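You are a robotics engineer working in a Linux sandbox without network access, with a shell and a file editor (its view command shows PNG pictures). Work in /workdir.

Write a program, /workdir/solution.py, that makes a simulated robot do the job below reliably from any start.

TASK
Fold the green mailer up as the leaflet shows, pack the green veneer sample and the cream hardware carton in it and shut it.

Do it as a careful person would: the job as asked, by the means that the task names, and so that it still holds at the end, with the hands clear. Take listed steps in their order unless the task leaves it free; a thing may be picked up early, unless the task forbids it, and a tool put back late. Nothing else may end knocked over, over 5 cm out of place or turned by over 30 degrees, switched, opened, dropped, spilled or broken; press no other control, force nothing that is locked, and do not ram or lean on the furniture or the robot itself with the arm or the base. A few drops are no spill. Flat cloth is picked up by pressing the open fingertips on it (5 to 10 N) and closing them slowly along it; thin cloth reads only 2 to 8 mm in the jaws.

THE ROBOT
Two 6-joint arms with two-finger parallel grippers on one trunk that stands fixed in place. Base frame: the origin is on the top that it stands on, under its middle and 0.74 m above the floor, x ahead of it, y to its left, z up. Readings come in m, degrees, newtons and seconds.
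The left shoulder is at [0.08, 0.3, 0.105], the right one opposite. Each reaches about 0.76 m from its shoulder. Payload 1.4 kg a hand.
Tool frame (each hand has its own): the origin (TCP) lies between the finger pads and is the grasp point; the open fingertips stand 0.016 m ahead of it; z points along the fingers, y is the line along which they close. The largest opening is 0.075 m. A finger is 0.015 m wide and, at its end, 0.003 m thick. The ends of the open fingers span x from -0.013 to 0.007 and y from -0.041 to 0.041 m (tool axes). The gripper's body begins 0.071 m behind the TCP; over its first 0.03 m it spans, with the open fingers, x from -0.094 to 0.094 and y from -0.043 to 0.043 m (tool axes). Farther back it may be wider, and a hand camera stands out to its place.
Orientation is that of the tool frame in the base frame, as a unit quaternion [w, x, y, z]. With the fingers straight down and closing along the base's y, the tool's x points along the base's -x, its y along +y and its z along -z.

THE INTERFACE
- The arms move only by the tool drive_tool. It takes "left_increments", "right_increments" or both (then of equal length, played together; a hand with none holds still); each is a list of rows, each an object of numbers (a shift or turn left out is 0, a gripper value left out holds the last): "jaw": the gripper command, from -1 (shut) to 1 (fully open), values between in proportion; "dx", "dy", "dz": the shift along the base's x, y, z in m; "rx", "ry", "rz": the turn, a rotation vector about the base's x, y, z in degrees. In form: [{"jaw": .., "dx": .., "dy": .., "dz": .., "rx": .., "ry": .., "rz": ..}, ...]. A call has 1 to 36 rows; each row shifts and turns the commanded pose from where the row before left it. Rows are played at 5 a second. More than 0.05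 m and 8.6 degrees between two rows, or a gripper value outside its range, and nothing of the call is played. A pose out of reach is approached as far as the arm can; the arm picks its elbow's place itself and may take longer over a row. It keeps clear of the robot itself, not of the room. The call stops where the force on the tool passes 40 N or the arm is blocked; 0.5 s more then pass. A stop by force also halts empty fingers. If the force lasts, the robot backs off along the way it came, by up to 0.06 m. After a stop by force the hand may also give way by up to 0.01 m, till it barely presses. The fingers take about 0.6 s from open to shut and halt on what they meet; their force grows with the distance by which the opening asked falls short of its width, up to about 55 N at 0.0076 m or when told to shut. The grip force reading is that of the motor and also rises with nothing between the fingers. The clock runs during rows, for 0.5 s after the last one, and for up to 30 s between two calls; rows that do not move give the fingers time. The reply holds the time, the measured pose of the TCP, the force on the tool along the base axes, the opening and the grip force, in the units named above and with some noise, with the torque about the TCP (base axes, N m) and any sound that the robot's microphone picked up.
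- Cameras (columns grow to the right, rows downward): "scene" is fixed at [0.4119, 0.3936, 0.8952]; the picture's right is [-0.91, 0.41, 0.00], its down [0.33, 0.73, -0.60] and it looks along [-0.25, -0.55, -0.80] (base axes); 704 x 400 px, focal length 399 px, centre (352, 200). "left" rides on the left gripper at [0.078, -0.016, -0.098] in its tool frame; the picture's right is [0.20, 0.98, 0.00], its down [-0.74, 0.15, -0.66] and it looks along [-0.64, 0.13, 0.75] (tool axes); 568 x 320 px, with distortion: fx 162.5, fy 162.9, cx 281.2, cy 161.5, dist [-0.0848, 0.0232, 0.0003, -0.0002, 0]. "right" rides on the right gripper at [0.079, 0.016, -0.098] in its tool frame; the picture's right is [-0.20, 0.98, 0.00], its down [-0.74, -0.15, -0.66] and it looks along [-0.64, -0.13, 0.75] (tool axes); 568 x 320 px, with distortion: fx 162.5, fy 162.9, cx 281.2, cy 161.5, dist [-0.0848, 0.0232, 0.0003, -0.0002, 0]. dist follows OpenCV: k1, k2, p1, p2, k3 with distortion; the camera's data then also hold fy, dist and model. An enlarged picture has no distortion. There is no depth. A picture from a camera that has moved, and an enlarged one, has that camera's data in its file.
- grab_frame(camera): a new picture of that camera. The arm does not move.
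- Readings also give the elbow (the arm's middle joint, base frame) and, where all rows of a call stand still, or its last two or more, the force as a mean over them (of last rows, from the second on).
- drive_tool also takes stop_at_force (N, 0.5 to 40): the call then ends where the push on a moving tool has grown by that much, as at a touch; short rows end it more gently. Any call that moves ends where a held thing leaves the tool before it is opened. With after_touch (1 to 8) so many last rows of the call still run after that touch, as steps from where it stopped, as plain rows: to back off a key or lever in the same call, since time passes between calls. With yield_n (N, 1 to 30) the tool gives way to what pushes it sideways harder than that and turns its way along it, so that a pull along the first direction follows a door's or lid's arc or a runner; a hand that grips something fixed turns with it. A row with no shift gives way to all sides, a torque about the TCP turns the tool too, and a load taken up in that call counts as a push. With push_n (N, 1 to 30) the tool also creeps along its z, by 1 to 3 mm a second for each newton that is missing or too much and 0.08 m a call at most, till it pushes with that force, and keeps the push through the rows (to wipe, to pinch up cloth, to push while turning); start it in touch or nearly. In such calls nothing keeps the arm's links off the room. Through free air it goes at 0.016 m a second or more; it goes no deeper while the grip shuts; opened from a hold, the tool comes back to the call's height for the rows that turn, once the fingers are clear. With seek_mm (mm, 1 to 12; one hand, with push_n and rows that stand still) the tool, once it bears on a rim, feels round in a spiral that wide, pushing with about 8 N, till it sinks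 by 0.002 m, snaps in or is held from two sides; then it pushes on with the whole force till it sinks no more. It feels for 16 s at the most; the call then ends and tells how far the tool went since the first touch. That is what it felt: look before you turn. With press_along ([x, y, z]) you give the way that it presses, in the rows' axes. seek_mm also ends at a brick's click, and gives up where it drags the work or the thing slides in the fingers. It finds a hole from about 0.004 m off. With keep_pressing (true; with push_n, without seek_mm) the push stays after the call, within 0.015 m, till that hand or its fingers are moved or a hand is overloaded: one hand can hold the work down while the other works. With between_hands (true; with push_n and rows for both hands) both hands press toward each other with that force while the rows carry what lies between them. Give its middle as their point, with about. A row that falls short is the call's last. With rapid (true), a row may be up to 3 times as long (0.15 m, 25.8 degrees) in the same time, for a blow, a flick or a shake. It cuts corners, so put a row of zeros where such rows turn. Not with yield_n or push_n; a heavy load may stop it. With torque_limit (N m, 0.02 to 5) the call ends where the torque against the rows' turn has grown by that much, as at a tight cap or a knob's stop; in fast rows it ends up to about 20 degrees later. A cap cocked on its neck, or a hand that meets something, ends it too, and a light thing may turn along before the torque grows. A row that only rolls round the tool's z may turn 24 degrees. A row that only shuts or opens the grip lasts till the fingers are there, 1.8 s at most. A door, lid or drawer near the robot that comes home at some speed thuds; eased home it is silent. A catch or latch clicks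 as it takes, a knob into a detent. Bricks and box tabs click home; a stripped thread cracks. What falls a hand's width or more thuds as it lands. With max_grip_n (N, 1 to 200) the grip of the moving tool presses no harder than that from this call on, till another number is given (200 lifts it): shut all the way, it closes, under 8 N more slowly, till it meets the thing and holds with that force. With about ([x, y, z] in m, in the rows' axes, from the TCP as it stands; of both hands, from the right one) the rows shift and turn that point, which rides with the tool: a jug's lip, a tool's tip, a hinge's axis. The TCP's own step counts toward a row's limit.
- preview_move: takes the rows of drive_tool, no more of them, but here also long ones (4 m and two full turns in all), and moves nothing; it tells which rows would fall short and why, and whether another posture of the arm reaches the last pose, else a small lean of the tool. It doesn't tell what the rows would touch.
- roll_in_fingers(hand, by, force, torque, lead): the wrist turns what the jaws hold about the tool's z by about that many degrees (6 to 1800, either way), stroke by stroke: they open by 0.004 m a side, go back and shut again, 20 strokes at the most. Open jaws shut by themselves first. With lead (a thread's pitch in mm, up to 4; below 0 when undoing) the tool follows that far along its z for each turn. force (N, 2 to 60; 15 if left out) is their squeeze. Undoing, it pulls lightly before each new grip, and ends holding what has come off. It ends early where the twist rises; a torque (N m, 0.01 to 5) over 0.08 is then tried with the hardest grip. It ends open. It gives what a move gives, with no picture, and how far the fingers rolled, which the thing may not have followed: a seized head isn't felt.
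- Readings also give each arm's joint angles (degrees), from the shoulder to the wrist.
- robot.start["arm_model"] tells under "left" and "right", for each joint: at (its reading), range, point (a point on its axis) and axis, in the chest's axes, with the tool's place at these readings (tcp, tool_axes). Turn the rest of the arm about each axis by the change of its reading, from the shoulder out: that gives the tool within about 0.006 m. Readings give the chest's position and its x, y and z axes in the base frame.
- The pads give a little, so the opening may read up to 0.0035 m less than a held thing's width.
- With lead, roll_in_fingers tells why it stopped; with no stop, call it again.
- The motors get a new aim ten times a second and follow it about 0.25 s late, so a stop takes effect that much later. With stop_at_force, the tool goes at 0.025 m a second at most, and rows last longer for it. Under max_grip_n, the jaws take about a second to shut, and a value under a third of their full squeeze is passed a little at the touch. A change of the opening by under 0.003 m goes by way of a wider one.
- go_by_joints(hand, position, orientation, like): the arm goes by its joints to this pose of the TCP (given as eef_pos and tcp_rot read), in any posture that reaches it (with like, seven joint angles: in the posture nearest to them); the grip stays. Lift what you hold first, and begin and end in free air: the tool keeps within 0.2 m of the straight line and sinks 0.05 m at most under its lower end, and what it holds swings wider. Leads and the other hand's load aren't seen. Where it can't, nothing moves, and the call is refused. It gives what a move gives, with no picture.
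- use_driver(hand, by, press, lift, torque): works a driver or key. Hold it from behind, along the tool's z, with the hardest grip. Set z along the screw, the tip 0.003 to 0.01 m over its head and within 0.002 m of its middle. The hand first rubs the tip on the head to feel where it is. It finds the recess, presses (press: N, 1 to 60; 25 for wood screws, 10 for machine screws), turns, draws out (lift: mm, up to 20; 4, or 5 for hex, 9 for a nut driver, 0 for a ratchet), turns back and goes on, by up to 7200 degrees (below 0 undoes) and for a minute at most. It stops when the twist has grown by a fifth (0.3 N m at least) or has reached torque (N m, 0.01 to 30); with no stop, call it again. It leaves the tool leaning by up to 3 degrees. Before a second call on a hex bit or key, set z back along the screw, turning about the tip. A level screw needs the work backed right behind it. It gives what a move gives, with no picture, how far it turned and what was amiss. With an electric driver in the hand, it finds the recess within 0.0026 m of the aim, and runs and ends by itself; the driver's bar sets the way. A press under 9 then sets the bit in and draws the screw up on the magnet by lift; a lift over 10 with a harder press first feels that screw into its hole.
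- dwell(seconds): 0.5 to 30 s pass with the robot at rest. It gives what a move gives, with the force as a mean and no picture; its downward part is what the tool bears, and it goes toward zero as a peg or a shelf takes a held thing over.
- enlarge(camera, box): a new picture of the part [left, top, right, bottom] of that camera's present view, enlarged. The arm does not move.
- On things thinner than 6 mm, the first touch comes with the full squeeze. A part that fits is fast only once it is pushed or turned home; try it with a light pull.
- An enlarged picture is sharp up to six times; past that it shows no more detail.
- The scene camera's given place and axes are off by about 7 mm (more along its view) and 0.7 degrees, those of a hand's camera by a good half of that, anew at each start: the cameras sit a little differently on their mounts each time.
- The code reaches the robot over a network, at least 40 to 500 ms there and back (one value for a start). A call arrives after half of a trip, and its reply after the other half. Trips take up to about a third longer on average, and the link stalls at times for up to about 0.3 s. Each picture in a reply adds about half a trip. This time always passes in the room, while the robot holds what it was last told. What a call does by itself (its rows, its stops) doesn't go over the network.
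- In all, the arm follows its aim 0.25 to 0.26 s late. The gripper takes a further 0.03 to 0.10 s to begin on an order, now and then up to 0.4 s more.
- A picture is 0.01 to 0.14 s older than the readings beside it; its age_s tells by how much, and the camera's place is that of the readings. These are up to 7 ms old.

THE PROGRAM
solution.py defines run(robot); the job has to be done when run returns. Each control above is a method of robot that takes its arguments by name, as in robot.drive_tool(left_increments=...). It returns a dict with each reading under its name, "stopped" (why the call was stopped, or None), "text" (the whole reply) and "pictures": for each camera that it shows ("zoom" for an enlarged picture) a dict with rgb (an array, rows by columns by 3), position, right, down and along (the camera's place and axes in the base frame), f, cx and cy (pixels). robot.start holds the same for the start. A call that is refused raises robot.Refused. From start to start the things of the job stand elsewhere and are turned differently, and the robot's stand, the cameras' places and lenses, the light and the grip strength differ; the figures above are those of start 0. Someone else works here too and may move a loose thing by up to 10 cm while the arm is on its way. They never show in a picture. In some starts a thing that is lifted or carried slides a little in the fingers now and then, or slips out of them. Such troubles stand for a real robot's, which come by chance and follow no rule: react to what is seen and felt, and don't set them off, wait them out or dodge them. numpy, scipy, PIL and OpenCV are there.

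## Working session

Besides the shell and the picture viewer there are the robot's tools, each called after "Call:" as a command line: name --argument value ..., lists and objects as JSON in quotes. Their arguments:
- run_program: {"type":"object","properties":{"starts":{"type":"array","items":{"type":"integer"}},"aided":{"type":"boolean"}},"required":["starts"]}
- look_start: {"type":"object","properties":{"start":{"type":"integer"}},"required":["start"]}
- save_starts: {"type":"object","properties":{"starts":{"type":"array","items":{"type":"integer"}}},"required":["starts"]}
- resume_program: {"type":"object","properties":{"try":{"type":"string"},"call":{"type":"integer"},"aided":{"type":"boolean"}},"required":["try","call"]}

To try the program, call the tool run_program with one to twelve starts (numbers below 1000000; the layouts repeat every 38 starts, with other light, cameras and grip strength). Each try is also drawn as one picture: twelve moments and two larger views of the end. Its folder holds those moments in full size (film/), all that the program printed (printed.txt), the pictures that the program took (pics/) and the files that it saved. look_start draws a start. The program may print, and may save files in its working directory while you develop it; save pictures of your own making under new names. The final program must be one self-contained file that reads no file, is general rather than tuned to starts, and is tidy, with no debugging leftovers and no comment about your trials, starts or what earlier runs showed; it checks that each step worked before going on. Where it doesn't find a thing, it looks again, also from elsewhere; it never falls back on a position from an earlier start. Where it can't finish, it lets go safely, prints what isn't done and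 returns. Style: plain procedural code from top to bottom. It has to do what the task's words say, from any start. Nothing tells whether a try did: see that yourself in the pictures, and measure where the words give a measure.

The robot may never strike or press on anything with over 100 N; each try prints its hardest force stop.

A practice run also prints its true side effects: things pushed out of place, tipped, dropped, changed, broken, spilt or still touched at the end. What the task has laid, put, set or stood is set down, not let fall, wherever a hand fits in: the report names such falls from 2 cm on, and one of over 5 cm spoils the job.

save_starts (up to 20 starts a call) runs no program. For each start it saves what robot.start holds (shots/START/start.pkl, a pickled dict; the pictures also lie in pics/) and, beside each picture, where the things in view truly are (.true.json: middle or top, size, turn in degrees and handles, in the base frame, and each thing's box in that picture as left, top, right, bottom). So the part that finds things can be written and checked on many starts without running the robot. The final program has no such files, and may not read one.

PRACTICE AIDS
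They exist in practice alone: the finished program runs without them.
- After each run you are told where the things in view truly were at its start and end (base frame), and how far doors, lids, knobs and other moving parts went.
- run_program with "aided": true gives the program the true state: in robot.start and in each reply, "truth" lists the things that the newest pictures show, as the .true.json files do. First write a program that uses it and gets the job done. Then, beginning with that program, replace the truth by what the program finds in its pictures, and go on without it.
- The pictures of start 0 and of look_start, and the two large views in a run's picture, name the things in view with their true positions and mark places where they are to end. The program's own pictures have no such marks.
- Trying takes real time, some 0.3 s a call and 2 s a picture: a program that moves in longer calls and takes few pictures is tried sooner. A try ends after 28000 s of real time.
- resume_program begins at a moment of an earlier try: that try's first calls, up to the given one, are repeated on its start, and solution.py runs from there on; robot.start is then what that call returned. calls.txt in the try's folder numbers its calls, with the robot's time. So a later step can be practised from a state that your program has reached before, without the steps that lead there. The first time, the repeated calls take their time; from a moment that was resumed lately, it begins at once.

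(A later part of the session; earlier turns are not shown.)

```bash
cd /workdir && cat src/8b* src/9_run*; cat dev/real.py dev/stop.py dev/sh.py; cat lg rs
```

```text
# ---------------------------------------------------------------- the items

def grasp(turn, lean):
    """The grip across an item's middle, in its own axes."""
    return step([0, 0, 0.003], rot(Z, turn) @ leaning(lean, 0, 0), 0)


def pick_path(shut):
    astride = dict(shut, width=OPEN)
    return [backed_off(astride, 0.05), dict(astride, pace=0.015)] + [shut] * 5 + [backed_off(shut, 0.035, Z)]


def put_path(shut, floor, over):
    """The item goes down from the height over onto the floor; the jaws open and rise again."""
    down = backed_off(shut, floor, Z)
    loose = dict(down, width=0.062)
    return [backed_off(shut, over, Z), backed_off(down, 0.01, Z), dict(down, pace=0.005), down, loose, loose, backed_off(loose, over - floor, Z)]


def grips_on(name):
    """The hands and grips that reach the item, with their room."""
    pose = STATE['items'].pop(name)
    options = [(hand, turn, lean, room_at(hand, pick_path(grasp(turn, lean)), pose[None])[0])
               for hand, turn, lean in product(SIDE, (0, 180), (0, 15, 30, -15, -30))]
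    STATE['items'][name] = pose
    return [option for option in options if option[3] > 0]


def carry(hand, way):
    """Carry the item to the waypoint, and keep it low as far as the mailer allows."""
    low = dict(way, p=np.r_[way['p'][:2], min(way['p'][2], STATE['way'][hand]['p'][2])])
    line = np.linspace(STATE['command'][hand], postures(hand, [low])[0], 15)
    to_mailer = card_distance(panel_frames(STATE['box']), true_forward(hand, line)[0])
    count = np.cumprod(np.minimum(to_mailer - 0.08, arm_room(hand, line, OPEN, STATE['box'])) > 0.015).sum()
    if count > 2:
        travel(hand, way_at(hand, line[count - 1], 0))
    move(hand, [backed_off(STATE['way'][hand], max(0, way['p'][2] - STATE['way'][hand]['p'][2]), Z)])
    travel(hand, way)


def move_item(name, hand, shut, ways):
    """Take the item from the table and set it down by the ways. Where that fails, it goes back to its place."""
    pose = STATE['items'].pop(name)
    pick = at_pose(pick_path(shut), pose)
    visit(hand, pick[:-1], max_grip_n=35)
    if abs(opening(hand) - ITEMS[name][1]) > 0.005:
        raise Trouble('the %s is not in the jaws' % name)
    STATE['grips'] = {hand: ITEMS[name][1] - 0.007}
    try:
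        move(hand, pick[-1:])
        carry(hand, ways[0])
        move(hand, ways[1:4])
    except Trouble:
        STATE['grips'] = {}
        if abs(opening(hand) - ITEMS[name][1]) < 0.005:
            move(hand, [backed_off(STATE['way'][hand], max(0, ways[0]['p'][2] - STATE['way'][hand]['p'][2]), Z) | {'width': 0}])
            visit(hand, at_pose(put_path(shut, 0, 0.085), pose))
        STATE['last seen'][name] = np.r_[STATE['way'][hand]['p'][:2], pose[2]]
        raise
    STATE['grips'] = {}
    move(hand, ways[4:])


def put_aside(name, track):
    """Lay the item aside if it is near the blank's track or where the hands will work."""
    work = np.linspace(track[-1, :2], [0.24, 0], 8)
    frames = panel_frames(FLAT)

    def distance(poses):
        seen = (poses[:, None] - track) * [1, 1, 0]
        to_blank = card_distance(frames, np.einsum('nki,kij->nkj', seen, rot(Z, track[:, 2]))).min(1) - 0.1
        return 1000 * np.minimum(np.minimum(to_blank, 0.5 * (np.linalg.norm(poses[:, None, :2] - work, axis=2).min(1) - 0.43)), 0.02)
    if name in STATE['items'] and distance(STATE['items'][name][None])[0] > 0:
        return
    locate(name)
    spots = lattice(np.arange(-0.3, 0.7, 0.03), np.arange(-0.84, 0.85, 0.03), range(0, 360, 45))
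    corners = put(lattice([-0.5, 0, 0.5], [-0.5, 0.5], [0]) * ITEMS[name], spots)
    options, pose = grips_on(name), STATE['items'].pop(name)
    others = np.vstack([item_balls(), POST[:1], [[*foot_of(hand)[:2], 0, 0.07] for hand in SIDE]])
    spots = spots[np.min([on_table(corners).min(1), leaflet_distance(corners).min(1) - 0.03, ball_gap(with_radii(corners, [0.04] * 6), others)], 0) > 0]
    merit, best, choice = distance(spots) - 20 * np.linalg.norm(wrapped(spots - pose) * [1, 1, 0.001], axis=1), distance(pose[None])[0], None
    for hand, turn, lean, room in options:
        behind_post = (spots[:, 0] < 0.13) & (spots[:, 1] * SIDE[hand] < 0.33)
        room = room_at(hand, put_path(grasp(turn, lean), 0, 0.045)[::3], spots, min(room, 12) * ~behind_post)
        scores = merit + 3 * (room - 12) - abs(lean) / 10 - 999 * (room <= 0)
        if scores.max() > best:
            best, choice = scores.max(), (hand, grasp(turn, lean), spots[scores.argmax()])
    STATE['items'][name] = pose
    if choice:
        hand, shut, spot = choice
        rest(OTHER[hand])
        locate(name, hand)
        move_item(name, hand, shut, at_pose(put_path(shut, 0, 0.045), spot))
        STATE['items'][name] = spot


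def put_in(name):
    """Set the item into the mailer, on what is there already."""
    locate(name)
    floor = CARD + sum(ITEMS[other][2] for other in STATE['packed'])
    options = grips_on(name)
    options = [option for option in options if option[3] >= min(5, max(room for *_, room in options))]
    jobs = [(hand, (turn, lean), put_path(grasp(turn + flip, lean), floor, 0.085))
            for hand, turn, lean, _ in options if lean >= min(0, max(option[2] for option in options)) for flip in (0, 180)]
    hand, (turn, lean), ways, _ = arrange(jobs, lambda hold, side: [])
    release()
    look(hand=hand)
    rest(OTHER[hand])
    locate(name, hand)
    STATE['worker'] = hand
    move_item(name, hand, grasp(turn, lean), on_box(ways))


# ---------------------------------------------------------------- the job

def free_hands():
    """Let go of everything and draw both hands back; the hand that holds the mailer first lays it down."""
    stand_still()
    holder = STATE['hold'] and opening(STATE['hold'][0]) > 0.0008 and STATE['hold'][0]
    for hand in sorted(SIDE, key=lambda hand: hand == holder):
        try:
            if hand == holder:
                STATE['way'][hand]['width'] = 0
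                release()
            elif arm_room(hand, joints(hand), opening(hand), STATE['box']) < 0.02:
                let_go(hand)
        except Trouble:
            let_go(hand)
    STATE['hold'] = None


def attempt(action, name, *more):
    """Do a step; where it goes wrong, free the hands. Tells whether it ran through."""
    try:
        action(name, *more)
        return True
    except (Trouble, STATE['robot'].Refused) as trouble:
        print('%s (%s): %s.' % (action.__name__.replace('_', ' ').capitalize(), name, trouble))
        free_hands()
        return False


def fold(action, name, least=None, tries=4):
    """Repeat the action till the named panel is seen to stand at the least angle or more, or else till it has locked."""
    while STATE['box'][name] < least if least else name not in STATE['locked']:
        if not tries:
            raise Trouble('the %s panel is not folded' % name)
        tries -= 1
        if attempt(action, name):
            look(name, hand=STATE['worker'])
        else:
            look(name, 'front', 'back')


def pack(name):
    """Put the item in till it is seen to lie in the mailer."""
    for _ in range(5):
        attempt(put_in, name)
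        look(hand=STATE['worker'])
        if name not in STATE['items'] and lies_in_mailer(name, STATE['worker'], 0.019 + 0.017 * len(STATE['packed'])):
            return STATE['packed'].append(name)
    raise Trouble('the %s is not packed' % name)


def do_job():
    find_mailer()
    for name in ITEMS:
        locate(name)
    fold(raise_front_wall, 'front', 56, 14)
    items, STATE['items'] = STATE['items'], {}
    hold, goal = best_place(jobs_for(wing_catch() + back_path()), back_wall_help)[1:3]
    track, STATE['items'] = next_stroke(goal, hold)[2], items
    for name in ITEMS:
        any(attempt(put_aside, name, track) for _ in range(4))
    bring(goal, hold)
    release()
    look('front')
    STATE['places'].append(box_pose())
    for hand in SIDE:
        rest(OTHER[hand])
        calibrate(hand, 4)
    fold(raise_back_wall, 'back', 20)
    fold(overfold_back_wall, 'back', 45)
    first, second = '+-' if STATE['worker'] == 'right' else '-+'
    for name in ('front ear' + first, 'back ear' + first, 'front ear' + second, 'back ear' + second):
        fold(fold_ear, name, 45)
    for tag in (second, first):
        fold(raise_flap, 'outer' + tag, 40)
    fold(roll_first_wall, 'outer' + first)
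    fold(roll_second_wall, 'outer' + second)
    for name in ITEMS:
        pack(name)
    for tag in (first, second):
        fold(fold_wing, 'wing' + tag, 80)
    fold(shut_lid, 'lid', 80)
    for hand in SIDE:
        rest(hand)


def run(robot):
    STATE.update(robot=robot, reading=robot.start, error=dict.fromkeys(SIDE, ERROR_GUESS), command={}, way={}, mount={}, rest={},
                 items={}, sightings=[], locked=[], packed=[], clicks=0, hold=None, worker=None, chance=np.random.default_rng(0))
    STATE['last seen'] = {}
    try:
        stand_still()
        do_job()
        print('The mailer is folded, packed and shut.')
    except (Trouble, robot.Refused) as trouble:
        undone = ['folded up'] * (len(STATE['locked']) < 2) + ['packed'] * (len(STATE['packed']) < 2) + ['shut']
        print('Stopped because %s: the mailer is not %s.' % (trouble, ' or '.join(undone)))
        with suppress(Trouble, robot.Refused):
            free_hands()
            for hand in SIDE:
                rest(hand)
# ---- development overlay
import pickle,traceback,time
from PIL import Image
np.set_printoptions(precision=3,suppress=True,linewidth=170)
DBG=dict(tt={},T={},pics=[],n=0,states={},off=np.zeros(3),old=dict(FLAT),v=0,cpu=time.time())
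def log(*a):
    if 'f' not in DBG: DBG['f']=open('log.txt','w')
    print(*a,file=DBG['f']); DBG['f'].flush()
TN={'front':'front wall','back':'back wall','lid':'lid','tuck':'tuck flap'}
for t_,s_ in (('+','right'),('-','left')): TN.update({'outer'+t_:s_+' outer wall','top'+t_:s_+' wall top','inner'+t_:s_+' inner wall','front ear'+t_:s_+' front ear','back ear'+t_:s_+' back ear','wing'+t_:s_+' lid wing'})
IN={'veneer sample':'green veneer sample','hardware carton':'cream hardware carton'}
SH=lambda n:''.join(w[0] for w in n.split())+n[-1] if n[-1] in '+-' else n[0].upper()
def tbox(T=None):
    T=T or DBG['T']; m=T['green mailer']
    return dict(FLAT,x=m['centre'][0],y=m['centre'][1],yaw=m['yaw'],**{n:T['green mailer '+t]['now'] for n,t in TN.items() if 'green mailer '+t in T})
def mine(pose):
    "true pose -> the program's frame"
    o=DBG['off']; return rot(Z,o[2])@(np.array(pose)*[1,1,0])+o+pose[2]*Z
def tpose(n='green mailer'): m=DBG['T'][n]; return np.r_[m['centre'][:2],m['yaw']]
def tstate():
    if 'green mailer' not in DBG['T']: return ''
    b=tbox(); old=DBG['old']; ch=[n for n in NAMES[1:] if abs(b[n]-old[n])>2.4]; old.update({n:b[n] for n in ch}); t=DBG['T']['green mailer']['tilt']
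    return ('tilt%d '%t if t>1 else '')+' '.join('%s=%.0f'%(SH(n),b[n]) for n in ch)
def est():
    if 'green mailer' not in DBG['T']: return 'M%.0f,%.0f,%.0f '%tuple(wrapped(box_pose())*[100,100,1])+' '.join('%s%.0f'%(SH(n),STATE['box'][n]) for n in NAMES[1:] if abs(STATE['box'][n]-DBG['old'][n])>5)+(DBG['old'].update(STATE['box']) or '')
    b=tbox(); e=wrapped(box_pose()-mine(tpose()))
    return 'M%.0f,%.0f,%.0f '%tuple(tpose()*[100,100,1])+('STALE ' if DBG.get('stale') else '')+'e%.0f,%.0f,%.0f '%tuple(np.round(e*[1000,1000,1])+0)+tstate()+''.join(' ~%s%.0f'%(SH(n),STATE['box'][n]) for n in NAMES[1:] if abs(STATE['box'][n]-b[n])>(4 if n in DBG.get('uns',()) else 12))
def pause(s): STATE['reading']=STATE['robot'].dwell(seconds=s)
def keep(): DBG['states'][DBG['n']]=pickle.dumps(({k:v for k,v in STATE.items() if k not in('robot','reading','camera','sightings')},DBG['off'],DBG['old']))
class Spy:
    def __init__(s,r): s.r=r; s.start=r.start; s.Refused=r.Refused; s.upd(r.start)
    def upd(s,r):
        L=r.get('truth') or []
        for x in L: DBG['T'][x['name']]=x
        if L: DBG['stale']='green mailer' not in [x['name'] for x in L] and (DBG.get('stale') or not r.get('pictures'))
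    def __getattr__(s,n):
        def f(**k):
            keep(); t0=time.time(); r=getattr(s.r,n)(**k); DBG['tt'][n[:5]]=DBG['tt'].get(n[:5],0)+np.array([1,time.time()-t0]); s.upd(r); DBG['n']+=1
            ex=[l for l in r.get('text','').split('\n') if l and not re.match('time|left_|right_|chest|left joints|right joints|stops so far',l)]
            if ex and n in('drive_tool','dwell'): log('  !',DBG['n'],re.sub(r'\(the readings are.*one|; the commanded pose.*one','',' | '.join(ex))[:150])
            for c,p in (r.get('pictures') or {}).items(): DBG['pics'].append((DBG['n'],k.get('camera'),p,{a:b for a,b in STATE['reading'].items() if a not in('pictures','truth')},dict(DBG['T']),[f.name for f in traceback.extract_stack()][-6:]))
            return r
        return f
def say(tag,h=None):
    s=''
    if h:
        w=STATE['way'][h]; p,R=true_forward(h,joints(h))[:2]; B=rot(Z,STATE['box']['yaw']); r=STATE['reading']
        s='%s%sF%sw%.0f'%(h[0],np.round(1000*(p+R@w['at']-w['p']-w['R']@w['at'])@B).astype(int),np.round(np.array(r[h+'_contact_force'])@B).astype(int),1000*opening(h))
    log('  .%d'%DBG['n'],tag,s,tstate())
def shot(name,cam=None): Image.fromarray((snap(cam) if cam else close_up()[0])['rgb'].astype(np.uint8)).save(name+'.png')
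def wrap(name,before=None,after=None):
    old=globals()[name]
    def f(*a,**k):
        if before: before(*a,**k)
        try: r=old(*a,**k)
        except Trouble as e:
            if not hasattr(e,'seen'): e.seen=1; log('TROUBLE#%d'%DBG['n'],str(e)[:60],'>'.join(f.name for f in traceback.extract_tb(e.__traceback__) if f.name!='f'))
            raise
        if after: after(r,*a,**k)
        return r
    f.__name__=name; globals()[name]=f
def _cal(r,h,n):
    if 'green mailer' in DBG['T']:
        t=tpose(); d=wrapped(box_pose()-t)[2]; DBG['off']=np.r_[(box_pose()-rot(Z,d)@t)[:2],d]
    log(' cal#%d'%DBG['n'],h[0],len(STATE['sightings']),'off',np.round(DBG['off']*[1000,1000,1],1))
wrap('calibrate',after=_cal)
wrap('measure',after=lambda r,c,u=():(DBG.update(uns=u),log(' l#%d'%DBG['n'],c[0]['name'][0],'%.2f'%r,est())))
for n_ in 'raise_front_wall raise_back_wall overfold_back_wall fold_ear raise_flap roll_first_wall roll_second_wall fold_wing shut_lid put_in'.split(): wrap(n_,lambda n,*a,k=n_:log('>#%d'%DBG['n'],k,n if n[-1] in'+-' else ''))
wrap('best_place',after=lambda r,*a,**k:log(' plan %s%.0f(%.0f,%.0f,%.0f)'%(r[0][0][0],r[3],*wrapped(r[2])*[100,100,1]),*r[1][1:]))
wrap('drag',lambda g:log(' drag(%.0f,%.0f)'%tuple(100*(g-box_pose())[:2])))
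wrap('look'); wrap('do_job'); wrap('put_aside'); wrap('lies_in_mailer',after=lambda r,*a:log(' in',r))
wrap('locate',after=lambda r,n,h=None:log(' loc#%d'%DBG['n'],n[0],np.round(STATE['items'][n]*[100,100,1]),*(['e',np.round(wrapped(2*(STATE['items'][n]-mine(tpose(IN[n]))))*[500,500,.5])] if IN[n] in DBG['T'] else [])))
wrap('move_item',after=lambda r,n,h,*a:log(' moved#%d'%DBG['n'],n[0],h[0]))
def _mv(r,paths,*a,**k):
    f=[f for f in traceback.extract_stack() if f.name not in('f','_mv','move_hands','move','visit','hold_wall')][-1]
    say(f.name[:2]+str(f.lineno)[-3:],list(paths)[0])
wrap('move_hands',after=_mv)
_run=run
def run(robot):
    try:
        if 'RES' in globals():
            s,DBG['off'],DBG['old']=pickle.loads(RES); STATE.update({'grips':{},**s},robot=Spy(robot),reading=robot.start,sightings=[]); DBG['n']=RES_N
            if type(robot).__name__=='Mock':
                for h in SIDE: robot.P[h]=forward(h,STATE['command'][h])[:2]
            pause(0.5); STATE['camera']={n:snap(n) for n in('scene','left','right')}; main()
        else: _run(Spy(robot))
    except SystemExit: pass
    except Exception: log('\n'.join(l[:140] for l in traceback.format_exc().split('\n') if not re.match(r'\s*[~^]',l))[-500:])
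    finally:
        log('END#%d t%.0f real%.0f'%(DBG['n'],STATE['reading']['time'],time.time()-DBG['cpu']),*([' '.join('%s%.0f'%(SH(n),tbox()[n]) for n in NAMES[1:])] if 'green mailer' in DBG['T'] else []))
        log('cpu%.0f'%time.process_time(),*['%s %d:%d'%(k,*v) for k,v in DBG['tt'].items()]); keep(); pickle.dump(DBG['pics'],open('pics.pkl','wb')); pickle.dump(DBG['states'],open('states.pkl','wb'))
_fh=free_hands
def free_hands():
    try: shot('t%d'%DBG['n'])
    except IndexError: shot('t%d'%DBG['n'],'scene')
    log(' state',tstate()); DBG['tr']=DBG.get('tr',0)+1
    if DBG['tr']>=globals().get('MAXT',4): raise SystemExit
    _fh()
"""offline shell: exec this, then boot(n)"""
import os; os.environ['OMP_NUM_THREADS']=os.environ['OPENBLAS_NUM_THREADS']='1'
import sys,glob,time,pickle,json
from PIL import Image
sys.path.insert(0,'/workdir/dev'); from mock import Mock
for _f in sorted(glob.glob('/workdir/src/*.py')): exec(compile(open(_f).read(),_f,'exec'))
np.set_printoptions(precision=3,suppress=True,linewidth=170)
def boot(n):
    g=globals(); g['N']=n
    if 'OUT' not in g: exec(open('/workdir/dev/plan_in.py').read(),g)
    g['do_job']=g['find_mailer']; STATE.clear(); run(Mock(n))
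def sheet(ims,cols,name='a'):
    h,w=np.max([i.shape[:2] for i in ims],0); ims=[np.pad(np.clip(i,0,255).astype(np.uint8),((0,h-i.shape[0]),(0,w-i.shape[1]),(0,0))) for i in ims]; ims+=[0*ims[0]]*(-len(ims)%cols)
    Image.fromarray(np.vstack([np.hstack(ims[i:i+cols]) for i in range(0,len(ims),cols)])).save(f'/workdir/tmp/{name}.png')
def why(h,ways,pose):
    L=[]
    for i,w in enumerate(at_pose(ways,pose)):
        q=true_inverse(h,w['p'],w['R']); B=arm_balls(h,q,w['width'])
        for qq in (q,postures(h,[w])[0]): m=np.minimum(qq-JOINT_LOW,JOINT_HIGH-qq); L.append((m.min(),'J%d'%(m.argmin()+1),i))
        for a,b,n,k in ((B[:15],B[15:20],'own',10),(B,POST,'post',0),(B[:15],np.array([[*foot_of(h)[:2],.03,.045]]),'foot',0),(B,item_balls(),'item',0)): L.append((1000*ball_gap(a,b)+k,n,i))
        L+=[(1000*(B[10:,2]-B[10:,3]).min(),'table',i),(1000*(leaflet_distance(B[:,:3])-B[:,3]).min()-8,'leaf',i)]
    seen={}
    for v,n,i in sorted(L): seen.setdefault(n,'%d%s@%d'%(v,n,i))
    return ' '.join(list(seen.values())[:3])
def gapwhy(hand,ways,ow,pose,**k):
    a,b=[arm_balls(h,postures(h,at_pose([backed_off(w,0) for w in p],pose)),0) for h,p in((hand,ways),(OTHER[hand],ow))]
    d=np.linalg.norm(a[:,:,None,None,:3]-b[...,:3],axis=-1)-a[:,:,None,None,3]-b[...,3]; l=np.vstack([a,b]); c=(card_distance(panel_frames(lying_at(pose,dict(STATE['box'],**k))),l[...,:3])-l[...,3]); c[:,:16]=1
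    return 'gap%d w%db%d-w%db%d'%(1000*d.min()+20,*np.unravel_index(d.argmin(),d.shape))+' card%d w%db%d'%(1000*c.min()+10,*np.unravel_index(c.argmin(),c.shape))
def diag(jobs,helps,top=2,**k):
    for hand,side,ways in jobs:
        P=PLACES; r=room_at(hand,ways,P); r[r>0]=np.minimum(r[r>0],2*mailer_room(P[r>0])); L=[]
        for hold in HOLDS:
            if hold[0]!=hand: ow=helps(hold,side); b=room_at(hold[0],hold_path(hold,easy_wall())[:3:2]+ow,P,r); L.append((b.max(),(b>5).sum(),hold,b.argmax()))
        for v,n,hold,i in sorted(L)[::-1][:top]:
            ow=helps(hold,side)
            print(hand[0],'alone%d'%r.max(),*(('%.0f n%d'%(v,n),hold[1:],P[i],why(hand,ways,P[i]),'/',why(hold[0],hold_path(hold,easy_wall())[:3:2]+ow,P[i]),gapwhy(hand,ways,ow,P[i],**k)) if v>0 else '-'))
            if v<=0: break
from functools import lru_cache
def seg(a,b,d=4): a,b=np.array(a,float),np.array(b,float); return np.linspace(a,b,max(2,int(np.linalg.norm(b-a)/d)+1))
@lru_cache(99)
def cloud(w,s=-1):
    """balls in the tool frame, mm"""
    P=[]
    for z in (16,13,10,6,2,-2,-6,-10,-15,-20,-25,-30,-35,-40,-45,-50,-57):
        x0=np.interp(-z,[-16,0,20,37,47,51],[-4,-19,-38,-55,-75,-95]); t=np.interp(-z,[-16,0,12,20,35,50,58],[3,4.5,7,10,16,22,24])
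        for sg in(1,-1):
            for y in ((w/2+t,) if w<3 else (w/2,w/2+t)): P.append(seg((x0,sg*y,z),(8,sg*y,z),5 if z>-12 else 9))
    for z in(-58,-72,-86):
        c=[(-96,-44,z),(8,-44,z),(8,44,z),(-96,44,z)]
        for a,b in zip(c,c[1:]+c[:1]): P.append(seg(a,b,9))
    P=np.vstack(P); P=np.c_[P,0*P[:,0]]
    B=[(-44,0,-100,29),(-44,0,-125,29),(-80,0,-95,18),(-44,0,-166,42),(85,-16*s,-108,17)]+[(*p,5) for p in seg((-15,0,-122),(70,-16*s,-112),10)]
    return np.vstack([P,B])/1000
def pts(way,s=-1):
    c=cloud(round(way['width']*1000),s); return way['p']+c[:,:3]@way['R'].T,c[:,3]
def gaps(way,box,s=-1,names=NAMES):
    P,r=pts(way,s); F=panel_frames(box); d={n:1000*(card_distance(F,P,[n])-r).min() for n in names}; d['table']=1000*(P[:,2]-r).min(); return d
def near(way,lim=8,s=-1,**ang): return ' '.join('%s:%d'%(k,v) for k,v in gaps(way,dict(FLAT,**ang),s).items() if v<lim)
def load(run_,n,start='*'):
    d=glob.glob('/workdir/runs/%03d_start%s'%(run_,start))[0]; S=pickle.load(open(d+'/states.pkl','rb')); STATE.clear(); STATE.update(pickle.loads(S[n])[0])
    r={}
    for h in SIDE:
        p,R=forward(h,STATE['command'][h])[:2]; x,y,z,w=Rotation.from_matrix(R).as_quat(); r.update({h+'_eef_pos':p,h+'_tcp_rot':[w,x,y,z],h+'_width':STATE['way'][h]['width']})
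    STATE['reading']=r; return d
TN={'front':'front wall','back':'back wall','lid':'lid','tuck':'tuck flap'}
for t_,s_ in (('+','right'),('-','left')): TN.update({'outer'+t_:s_+' outer wall','top'+t_:s_+' wall top','inner'+t_:s_+' inner wall','front ear'+t_:s_+' front ear','back ear'+t_:s_+' back ear','wing'+t_:s_+' lid wing'})
@lru_cache(4)
def _pics(d): return pickle.load(open(d+'/pics.pkl','rb'))
def pic(run_,n,start='*'):
    """the camera of picture-call n, and the true box in the program's frame"""
    d=load(run_,n-1,start); p=[p for p in _pics(d) if p[0]==n][0]; STATE['reading']=p[3]; T=p[4]; cam=view_of(p[1],p[2])
    if 'green mailer' not in T: return cam,None
    o=pickle.loads(pickle.load(open(d+'/states.pkl','rb'))[n-1])[1]; m=T['green mailer']; xy=rot(Z,o[2])[:2,:2]@m['centre'][:2]+o[:2]
    return cam,dict(FLAT,x=xy[0],y=xy[1],yaw=m['yaw']+o[2],**{k:T['green mailer '+t]['now'] for k,t in TN.items() if 'green mailer '+t in T})
def draw(cam,box=None,k=1):
    im=cv2.resize((255*(cam['rgb']/255)**.8).astype(np.uint8),None,fx=k,fy=k)
    if box is not None:
        _,P,uv,nm=outline_in_view(panel_frames(box),cam); off=edge_offsets(cam,uv,nm,3)/slack(cam,P) if len(uv) else []
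        for p,o in zip(uv,off): cv2.circle(im,tuple(int(v) for v in (p+.5)*k),1,(255,255,0) if abs(o)<1.2 else (255,0,0) if np.isnan(o) else (0,128,255),-1)
    return im
def fail(n): STATE.clear(); STATE.update(pickle.load(open('/workdir/tmp/fail%d.pkl'%n,'rb')))
#!/bin/bash
# ./lg [run|-] [start] [v]
if [ -z "$1" ] || [ "$1" = "-" ]; then n=$(ls /workdir/runs | tail -1 | cut -c1-3); else n=$(printf %03d $1); fi
for d in /workdir/runs/${n}_start${2:-*}; do echo "== $(basename $d)"; (if [ -z "$3" ]; then grep -v '^  \.' $d/log.txt; else cat $d/log.txt; fi) | sed 's/  */ /g; s/\[ /[/g; s/ \]/]/g; s/\.\([] ]\)/\1/g' | awk '/^(>|END|TROUBLE)/{printf "\n"} {printf "%s;",$0} END{print ""}'; done
#!/usr/bin/env python3
import sys,glob,pickle
d=glob.glob('/workdir/runs/%03d_start%s'%(int(sys.argv[1]),sys.argv[4] if len(sys.argv)>4 else '*'))[0]; n=int(sys.argv[2])
s=open('/workdir/src/9_run.py').read(); L=s[s.index('def do_job'):].split('\n\n\n')[0].split('\n')[1:]; i=[sys.argv[3] in l for l in L].index(True)
while L[i].startswith('     '): i-=1
open('/workdir/dev/res.py','w').write('RES=%r\nRES_N=%d\ndef main():\n%s\n'%(pickle.load(open(d+'/states.pkl','rb'))[n],n,'\n'.join([l for l in L[:i] if 'first, second =' in l]+L[i:])))
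if len(sys.argv)>5: open('/workdir/dev/res.py','a').write('_main=main\ndef main():\n    %s\n    _main()\n'%sys.argv[5])
```

```bash
cd /workdir && ./lg 63 0 v | cut -c1-3500; ls runs/063_start0 runs/063_start2 runs/063_start4 | tr '\n' ' '
```

```text
== 063_start0
 cal#16 r 5 off [12.1 3.8 0.8]; cal#27 l 10 off [2 -0.1 1.1]; loc#33 v [5 -49 53] e [-0 -4 -0]; loc#37 h [27 16 27] e [4 1 0];
>#37 raise_front_wall ; l#41 r 0.94 M22,-16,63 e-2,1,0 ; .44 ra525 r[-2 -1 -1]F[0 1 -1]w74 F=3; l#47 r 0.94 M22,-15,63 e0,0,0 ;
>#47 raise_front_wall ; ! 49 stopped in row 36 (right hand): the held thing left the tool; .52 ra525 r[-1 0 -2]F[-1 0 -1]w75 F=20; l#55 r 0.91 M21,-15,63 e-1,0,0 ;
>#55 raise_front_wall ; ! 57 stopped in row 34 (right hand): the held thing left the tool; .60 ra525 r[-2 0 -3]F[0 0 -1]w75 F=27; l#63 r 0.90 M21,-15,63 e2,-1,0 ;
>#63 raise_front_wall ; ! 65 stopped in row 19 (right hand): the held thing left the tool; ! 68 right hand out of reach, approached as far as the arm can: row 11 (row 11: the arm would meet the robot's body; short by 0.003 m and 3.0 degrees);
TROUBLE#70 a move was cut short move_hands>play; state F=88; .74 le510 r[-2 -2 1]F[1 1 0]w66 F=49; l#77 r 0.87 M21,-15,63 e1,0,0 ;
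>#77 raise_front_wall ; .79 ra527 r[2 -2 3]F[1 -2 17]w7 F=86; .80 ra528 r[-1 2 -2]F[0 0 0]w40 F=62; l#83 r 0.93 M20,-15,63 e0,0,0 ; plan l13(24,-7,-66) 1 125; loc#85 h [27 16 27] e [5 1 -0]; loc#88 h [27 16 26] e [4 1 -1]; .90 mo719 l[0 -2 1]F[1 0 1]w48 ; .91 mo724 l[-1 0 -5]F[0 1 -2]w48 ; .92 ca711 l[0 1 -4]F[0 1 -2]w48 ; .94 mo726 l[1 0 2]F[0 0 2]w48 ; .95 mo735 l[1 0 -2]F[0 0 -1]w62 ; moved#95 h l; .98 ta444 r[-1 2 0]F[-1 0 0]w2 F=68; .100 br461 r[0 1 0]F[-1 0 0]w2 ; l#103 l 0.96 M27,-4,-40 e0,-1,0 ; .104 re434 r[-2 -2 -2]F[0 0 -2]w40 F=62; l#108 r 0.95 M27,-4,-40 e-1,-1,-1 ; .110 ta444 r[1 1 2]F[0 0 0]w2 F=67; .111 br461 r[-1 5 2]F[0 0 0]w2 F=72; l#114 l 0.96 M24,-7,-66 e1,-1,-1 ; .115 re434 r[1 -1 -1]F[1 0 -1]w40 F=62; l#118 r 0.95 M24,-8,-66 e0,-2,-1 ; cal#127 l 14 off [4.5 3.7 0.4]; cal#136 r 18 off [4.5 3.6 0.4];
>#136 raise_back_wall ; plan l13(24,-7,-66) 1 125; .138 ta444 r[-1 -1 1]F[1 1 0]w2 F=68; .140 ra539 r[1 -8 -7]F[0 0 -1]w2 tilt19 F=34; .141 ra540 l[1 0 3]F[1 0 1]w4 tilt25 F=28 B=6 L=12 w-=27; .142 ra546 l[0 5 -1]F[1 2 0]w3 tilt3 F=72 L=6; .143 re434 r[-1 -1 0]F[-1 0 -1]w40 tilt4 F=60; .144 ra551 r[2 -2 0]F[1 0 15]w0 B=13; .145 ra552 l[1 0 -4]F[0 1 -1]w30 B=26 L=1 w-=23; .146 ra553 r[1 -2 -3]F[0 0 -1]w0 ; l#149 l 0.97 M24,-8,-67 e-1,0,0 ;
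>#149 overfold_back_wall ; plan r13(24,-7,-90) -1 125; .152 ta444 r[1 0 1]F[0 -1 0]w2 F=67; .153 br461 r[-2 0 1]F[0 0 0]w2 ; l#156 l 0.94 M24,-8,-91 e-2,-2,1 ; .157 re434 r[1 -2 -3]F[0 0 0]w40 tilt23 F=56 B=23; ! 158 stopped in row 9 (right hand): the held thing left the tool; .163 ov563 l[-1 -6 -1]F[0 0 18]w0 F=47 B=19; .165 ov564 r[-1 1 1]F[-1 -1 0]w0 F=42 B=58 w+=28 be-=-4 w-=-3; .166 ov565 l[0 0 -4]F[1 0 0]w0 B=55; l#169 l 0.63 M24,-18,-68 e3,2,1 ~F60 ~w+0 ~w-22; l#172 l 0.61 M24,-18,-68 e-1,0,1 ~F60 ~w+0 ~w-22; l#175 l 0.63 M24,-18,-68 e1,0,1 ~F59 ~w+0 ~w-22;
>#175 fold_ear front ear-; plan l13(27,-12,-78) 1 125;
TROUBLE#175 there is no way to slide the mailer to where it is needed fold_ear>arrange>bring>next_stroke; state ; .179 le510 r[2 0 -5]F[-1 0 0]w20 B=46; l#182 r 0.70 M22,-17,-70 e0,0,0 ~F22 ~w+0 ~fe-5;
>#182 fold_ear front ear-; plan l13(27,-12,-78) 1 125;
TROUBLE#182 there is no way to slide the mailer to where it is needed fold_ear>arrange>bring>next_stroke; state ; l#188 r 0.80 M22,-17,-70 e-1,0,0 ~w+0;
>#188 fold_ear front ear-; plan l13(27,-12,-78) 1 125;
TROUBLE#188 there is no way to slide the mailer to where it is needed fold_ear>arrange>bring>next_stroke; state ;
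END#189 t456 real665 F42 B46 L1 T-1 o+0 t+-0 i+-0 fe+1 be+0 w+28 o-2 t--1 i-1 fe-0 be--4 w--3;cpu62 go_by 18:20 drive 107:497 grab_ 42:53 enlar 22:31;
runs/063_start0: calls.txt film film.png log.txt pics pics.pkl printed.txt solution.py states.pkl t175.png t182.png t188.png t70.png  runs/063_start2: calls.txt film film.png log.txt pics pics.pkl printed.txt solution.py states.pkl t115.png t204.png t86.png t97.png  runs/063_start4: calls.txt film film.png log.txt pics pics.pkl printed.txt solution.py states.pkl t147.png t335.png t349.png t42.png 
```

```bash
cd /workdir && ./lg 63 4 v | cut -c1-1700 | sed 's/\.[0-9]* \(ta\|br\|re\|mo\|ca\)[0-9]* [lr]\[[^;]*w[0-9]* ;//g'
```

```text
== 063_start4
 cal#16 r 5 off [-8.1 -0.1 0.2]; cal#27 l 10 off [-1.9 -1.5 -0]; loc#32 v [6 -67 69] e [-0 -0 -1]; loc#36 h [20 12 112] e [3 1 -0];
>#36 raise_front_wall ; drag(6,-8); ! 40 stopped in row 11 (right hand): the force on the tool passed its limit at 40 N ;
TROUBLE#42 a move was cut short move_hands>play; state ; .46 le510 r[0 1 -2]F[1 0 0]w20 ; l#49 r 0.94 M24,-24,127 e0,1,0 ;
>#49 raise_front_wall ; drag(8,0); .51 dr498 r[0 2 -2]F[-1 1 0]w0 ; l#54 r 0.96 M28,-24,128 e0,0,-1 ; l#57 r 0.96 M28,-24,128 e0,0,-1 ;
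>#57 raise_front_wall ; drag(4,-2); .59 dr498 r[1 -1 -2]F[0 0 -2]w0 ; l#62 r 0.93 M28,-24,128 e1,1,-1 ; l#65 r 0.94 M28,-24,128 e1,0,-1 ;
>#65 raise_front_wall ; drag(4,0); .67 dr498 r[0 1 -2]F[0 0 -2]w0 ; l#70 r 0.90 M29,-24,128 e0,1,-1 ; l#73 r 0.95 M29,-24,128 e1,0,-1 ;
>#73 raise_front_wall ; drag(4,0); .75 dr498 r[1 2 -2]F[-1 -1 0]w0 ; l#78 r 0.96 M29,-24,128 e1,0,-1 ; l#81 r 0.96 M29,-24,128 e-1,0,-1 ;
>#81 raise_front_wall ; drag(2,-2); .83 dr498 r[1 -2 -2]F[0 0 -1]w0 ; l#86 r 0.95 M30,-25,127 e-2,0,0 ; l#89 r 0.93 M30,-25,127 e-1,-1,0 ;
>#89 raise_front_wall ; drag(2,-2); .91 dr498 r[1 0 -2]F[0 1 0]w0 ; l#94 r 0.90 M30,-25,127 e-1,0,0 ; l#97 r 0.93 M30,-25,127 e0,0,0 ;
>#97 raise_front_wall ; drag(2,0); .99 dr498 r[0 1 -1]F[1 0 -1]w0 ; l#102 r 0.95 M30,-25,127 e1,1,0 ; l#105 r 0.95 M30,-25,127 e0,0,0 ;
>#105 raise_front_wall ; drag(2,0); .107 dr498 r[0 2 0]F[1 1 -1]w0 ; l#110 r 0.95 M30,-25,127 e1,0,0 ; l#113 r 0.96 M30,-25,127 e0,0,0 ;
>#113 raise_front_wall ; l#116 r 0.90 M30,-25,127 e0,0,0 ; .119 ra525 r[0 1 -1]F[1 2 -1]w75 F=8; l#122 r 0.95 M30,-25,127 e0,0,0 ;
>#122 raise_front_wall ; .125 ra525 r[-3 -1 1]F[0 1 0]w75 F=24; l#128 r 0.96 M29,-26,127 e1,1,-1 ;
>#128 raise_front_wall ; .131 ra525 r[0 2 -1]F[0 1 -1]w75 F=41; l#134 r 0.95 M29,-26,126 e0,0,0 ;
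>#134 raise_front_wall ; .136 ra527 r[-4 -8 0]F[1 -1 13]w16 F=77; .137 ra528 r[-2 1 -3]F[0 1 -1]w40 F=63; l#140 r 0.91 M29,-26,126 e1,0,0 ; plan r13(29,-6,-120) -1 125; loc#142 h [20 12 111] e [3 1 -1]; loc#145 h [20 12 111] e [2 1 -1]; 
TROUBLE#147 the hardware carton is not in the jaws move_item; state ; .151 le510 r[-1 0 -4]F[0 1 0]w20 ; loc#155 h [30 10 108] e [3 -1 -1]; loc#158 h [30 10 108] e [3 0 -1];      moved#166 h r; .169 ta444 l[0 0 4]F[-1 -1 1]w2 F=68;  l#173 r 0.91 M31,-21,-168 e0,1,-1 ; .174 re434 l[-1 -1 -5]F[0 0 0]w40 F=63; l#178 r 0.93 M31,-21,-168 e1,1,-1 ; .180 ta444 r[0 2 2]F[-1 0 0]w2 F=68; .181 br461 r[-3 6 2]F[0 1 1]w2 F=71; l#184 l 0.96 M29,-10,-134 e0,0,0 ; .185 re434 r[2 1 -2]F[0 1 -2]w40 F=63; l#189 l 0.93 M29,-10,-133 e1,0,-1 ; .191 ta444 l[0 1 2]F[0 0 1]w2 F=67; .192 br461 l[2 4 2]F[-1 1 0]w2 F=74; l#195 r 0.95 M29,-6,-120 e0,0,0 ; .196 re434 l[0 -2 -4]F[1 0 0]w40 F=63; l#199 r 0.95 M29,-6,-120 e0,-1,0 ; cal#208 l 14 off [-1.2 -3.4 0.1]; cal#217 r 18 off [-1.3 -2.9 -0];
>#217 raise_back_wall ; plan r13(29,-6,-120) -1 125; .220 ta444 l[-1 1 0]F[0 -1 0]w2 F=69; .222 ra539 l[-1 -9 -6]F[0 0 -1]w2 tilt21 F=34; .223 ra540 r[-2 -3 5]F[1 0 2]w2 tilt25 F=30 B=6 L=13 w+=27; .224 ra546 r[0 2 2]F[1 2 -1]w2 tilt4 F=74 L=6; .225 re434 l[1 0 -2]F[1 -1 -1]w40 tilt4 F=62; .226 ra551 l[-1 -2 0]F[1 1 11]w0 B=12; .227 ra552 r[-2 -3 2]F[0 -1 -1]w30 B=28 L=1 w+=13; .228 ra553 l[0 1 -5]F[0 0 0]w0 ; l#231 r 0.89 M28,-6,-118 e-1,2,0 ;
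>#231 overfold_back_wall ; plan l13(29,-1,-108) 1 125; .234 ta444 r[-2 -1 4]F[0 0 0]w2 F=68;  l#238 l 0.90 M29,-2,-109 e1,0,0 ; .239 re434 r[0 -1 -2]F[1 0 -1]w40 F=63; .242 ov563 r[3 -5 -1]F[2 0 19]w0 ; .244 ov564 l[2 0 2]F[1 -2 0]w0 B=53; .245 ov565 r[0 1 -2]F[0 0 -1]w0 ; l#248 r 0.88 M29,-2,-112 e0,0,-1 ;
>#248 fold_ear front ear+; plan r13(29,-3,-102) -1 125; .251 ta444 l[0 3 1]F[0 0 0]w2 F=68; .252 br461 l[0 3 0]F[-1 0 0]w2 B=50; l#255 r 0.92 M29,-3,-101 e-2,3,0 ; .256 fo576 l[-2 1 -3]F[0 0 12]w2 F=90; .258 fo577 r[0 -1 -2]F[-2 1 -1]w0 fe+=63; l#261 r 0.89 M29,-3,-100 e2,1,0 ~fe+68;
>#261 fold_ear back ear+; plan r13(29,-3,-96) -1 125; .263 br461 l[2 6 1]F[1 1 0]w2 F=87; l#266 r 0.81 M29,-3,-96 e0,2,-1 ; .267 fo576 l[-3 4 -3]F[-2 0 11]w2 ; .269 fo577 r[-2 -4 -2]F[0 0 -2]w0 be+=56; l#272 r 0.91 M29,-3,-96 e-1,2,-1 ;
>#272 fold_ear front ear-; plan l13(28,-3,-97) 1 125; .273 re434 l[2 -1 -1]F[2 0 -1]w40 F=63; l#277 r 0.90 M29,-3,-97 e-1,2,0 ; .279 ta444 r[-2 1 1]F[1 -1 0]w2 F=68; .280 fo576 r[0 -2 0]F[-2 -2 12]w2 F=90; .282 fo577 l[1 1 -2]F[0 0 -2]w0 fe-=60; l#285 l 0.88 M28,-3,-97 e2,1,-1 ;
>#285 fold_ear back ear-; plan l13(29,-3,-98) 1 125; .286 fo576 r[0 -2 0]F[-1 -2 12]w2 ; .288 fo577 l[3 0 -3]F[0 0 -1]w0 B=53 be-=56; l#291 l 0.92 M28,-3,-97 e1,1,0 ;
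>#291 raise_flap outer-; plan l13(28,-3,-97) 1 125; .293 ra587 l[0 1 2]F[0 -1 0]w0 ; .294 ra588 r[2 -4 -5]F[1 0 -1]w2 tilt35 F=36 B=48; .295 ra589 l[-4 5 -2]F[-1 1 1]w0 tilt32 F=40 o-=3; .296 ra590 l[-3 3 -2]F[0 0 0]w0 F=54 o-=21 t-=9 i-=8; .297 ra591 l[3 2 0]F[0 0 0]w0 B=45 o-=48 t-=1 i-=1; l#300 l 0.88 M28,-3,-98 e0,1,0 ;
>#300 raise_flap outer+; plan r13(29,-4,-96) -1 125;  l#305 l 0.91 M29,-3,-98 e-1,0,0 ; .307 ta444 l[2 1 2]F[0 0 2]w2 F=68 o-=41 fe-=63;  l#311 r 0.89 M29,-4,-94 e1,3,-1 ; .313 ra587 r[0 -1 1]F[0 1 0]w0 ; .314 ra588 l[-2 -4 -5]F[-1 -1 -1]w2 tilt35 F=36 fe-=61; .315 ra589 r[6 5 -4]F[4 1 0]w0 tilt31 F=40 o+=3; .316 ra590 r[3 2 -4]F[1 0 0]w0 F=55 o+=22 t+=10 i+=9; .317 ra591 r[-2 -1 1]F[-1 -1 -1]w0 o+=50 t+=1 i+=1; l#320 r 0.86 M29,-4,-94 e0,1,0 ;
>#320 roll_first_wall outer+; plan r10(29,-4,-95) -1 125; .321 ro605 l[-2 0 0]F[-2 -1 8]w2 F=68 o+=45 fe+=66; .323 ro606 r[-1 0 2]F[0 0 0]w0 o+=72 fe+=82 be+=76; .324 ro607 l[-3 1 0]F[-3 -1 10]w2 F=88 fe+=88 o-=25 fe-=80; .325 ro608 r[-4 -1 5]F[1 1 0]w72 o+=90 be+=90; .326 re434 l[0 -1 -1]F[1 1 -1]w40 tilt19 F=63 o+=56 fe+=71 be+=63 o-=36 fe-=61; l#329 l 0.10 M36,6,-83 e45,-68,4 tilt47 F=57 B=42 o+=49 fe+=65 be+=58 fe-=52 ~F87 ~o+90 ~t+35 ~i+15 ~fe+90 ~be+95 ~fe-82; ! 330 heard: thud; l#332 l 0.06 M18,3,-31 e276,99,-55 ~F87 ~o+90 ~t+35 ~i+15 ~fe+90 ~be+95 ~fe-82; l#335 l 0.02 M18,3,-31 e178,-132,-77 ~F117 ~B116 ~L117 ~o+116 ~t+116 ~i+16 ~fe+102 ~be+116 ~w+100 ~o-82 ~fe-91 ~be-90;
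TROUBLE#335 the mailer does not look as expected look; state ; l#341 r 0.19 M18,3,-31 e348,-307,-143 ~F118 ~B1 ~L117 ~o+67 ~t+116 ~i+16 ~fe+102 ~be+116 ~w+100 ~o-82 ~fe-91 ~be-90; l#345 r 0.00 M18,3,-31 e178,-132,-77 ~F121 ~B121 ~L117 ~o+121 ~t+116 ~i+16 ~fe+102 ~be+116 ~w+100 ~o-82 ~fe-91 ~be-90; l#349 r 0.00 M18,3,-31 e178,-132,-77 ~F121 ~B121 ~L117 ~o+121 ~t+116 ~i+16 ~fe+102 ~be+116 ~w+100 ~o-82 ~fe-91 ~be-90;
TROUBLE#349 the mailer does not look as expected look; state ;
END#350 t874 real1137 F57 B42 L0 T1 o+49 t+1 i+1 fe+65 be+58 w+13 o-37 t-1 i-1 fe-52 be-56 w-0;cpu98 go_by 10:12 drive 211:857 grab_ 76:102 enlar 53:67;
```

```bash
cd /workdir && for r in 55 56 57 58; do ./lg $r '*' v | grep roll_first | cut -c1-1300; done; cat runs/063_start4/calls.txt | sed -n 324,331p | cut -c1-150; ls runs/063_start4/film
```

```text
>#245 roll_first_wall outer-; plan l10(27,-0,-97) 1 125; .246 irst_wall:1511 r err[1 -2 2] F[2 -1 10] w2.0 g60 F=67 o-=43; .248 irst_wall:1512 l err[1 2 3] F[-3 2 -1] w71.6 g0 o-=90 fe-=89 be-=89; .249 irst_wall:1513 r err[1 -2 1] F[2 -1 12] w2.0 g60 F=88 o+=35 fe+=83; .250 irst_wall:1514 l err[-3 -1 -5] F[-3 1 4] w64.9 g1 t-=41 i-=14 be-=98; .251 irst_wall:1516 r err[-1 -2 -3] F[0 0 0] w40.1 g0 ; l#254 r 0.57 M27,-1,-97 e0,-2,0 ~fe+63 ~t-24; .256 irst_wall:1520 r err[-1 0 2] F[1 1 -1] w2.0 g60 be+=61; .257 irst_wall:1523 r err[-1 -3 1] F[-1 0 10] w2.0 g60 be+=85 t-=44 i-=11 be-=90; .259 lock_wall:1539 l err[-1 0 -4] F[1 1 1] w29.9 g0 F=85 fe+=74 t-=71 i-=108 w-=18; ! 261 heard: click, click; .261 lock_wall:1543 l err[0 -1 -3] F[0 1 1] w29.9 g0 F=88 B=88 o+=32 fe+=81 be+=83 t-=88 i-=91; .262 irst_wall:1525 r err[1 -2 -2] F[0 0 -1] w16.0 g0 ; l#265 l 0.64 M26,-1,-94 e1,5,0 ~fe+63 ~be+57 ~o-94;
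324 805.4 s drive_tool
325 807.4 s drive_tool
326 810.7 s drive_tool
327 814.6 s drive_tool
328 814.9 s grab_frame
329 815.4 s enlarge
330 823.2 s drive_tool
331 823.5 s grab_frame
00_0s.png
01_32s.png
02_63s.png
03_108s.png
04_143s.png
05_204s.png
06_260s.png
07_375s.png
08_466s.png
09_646s.png
10_760s.png
11_879s.png
```

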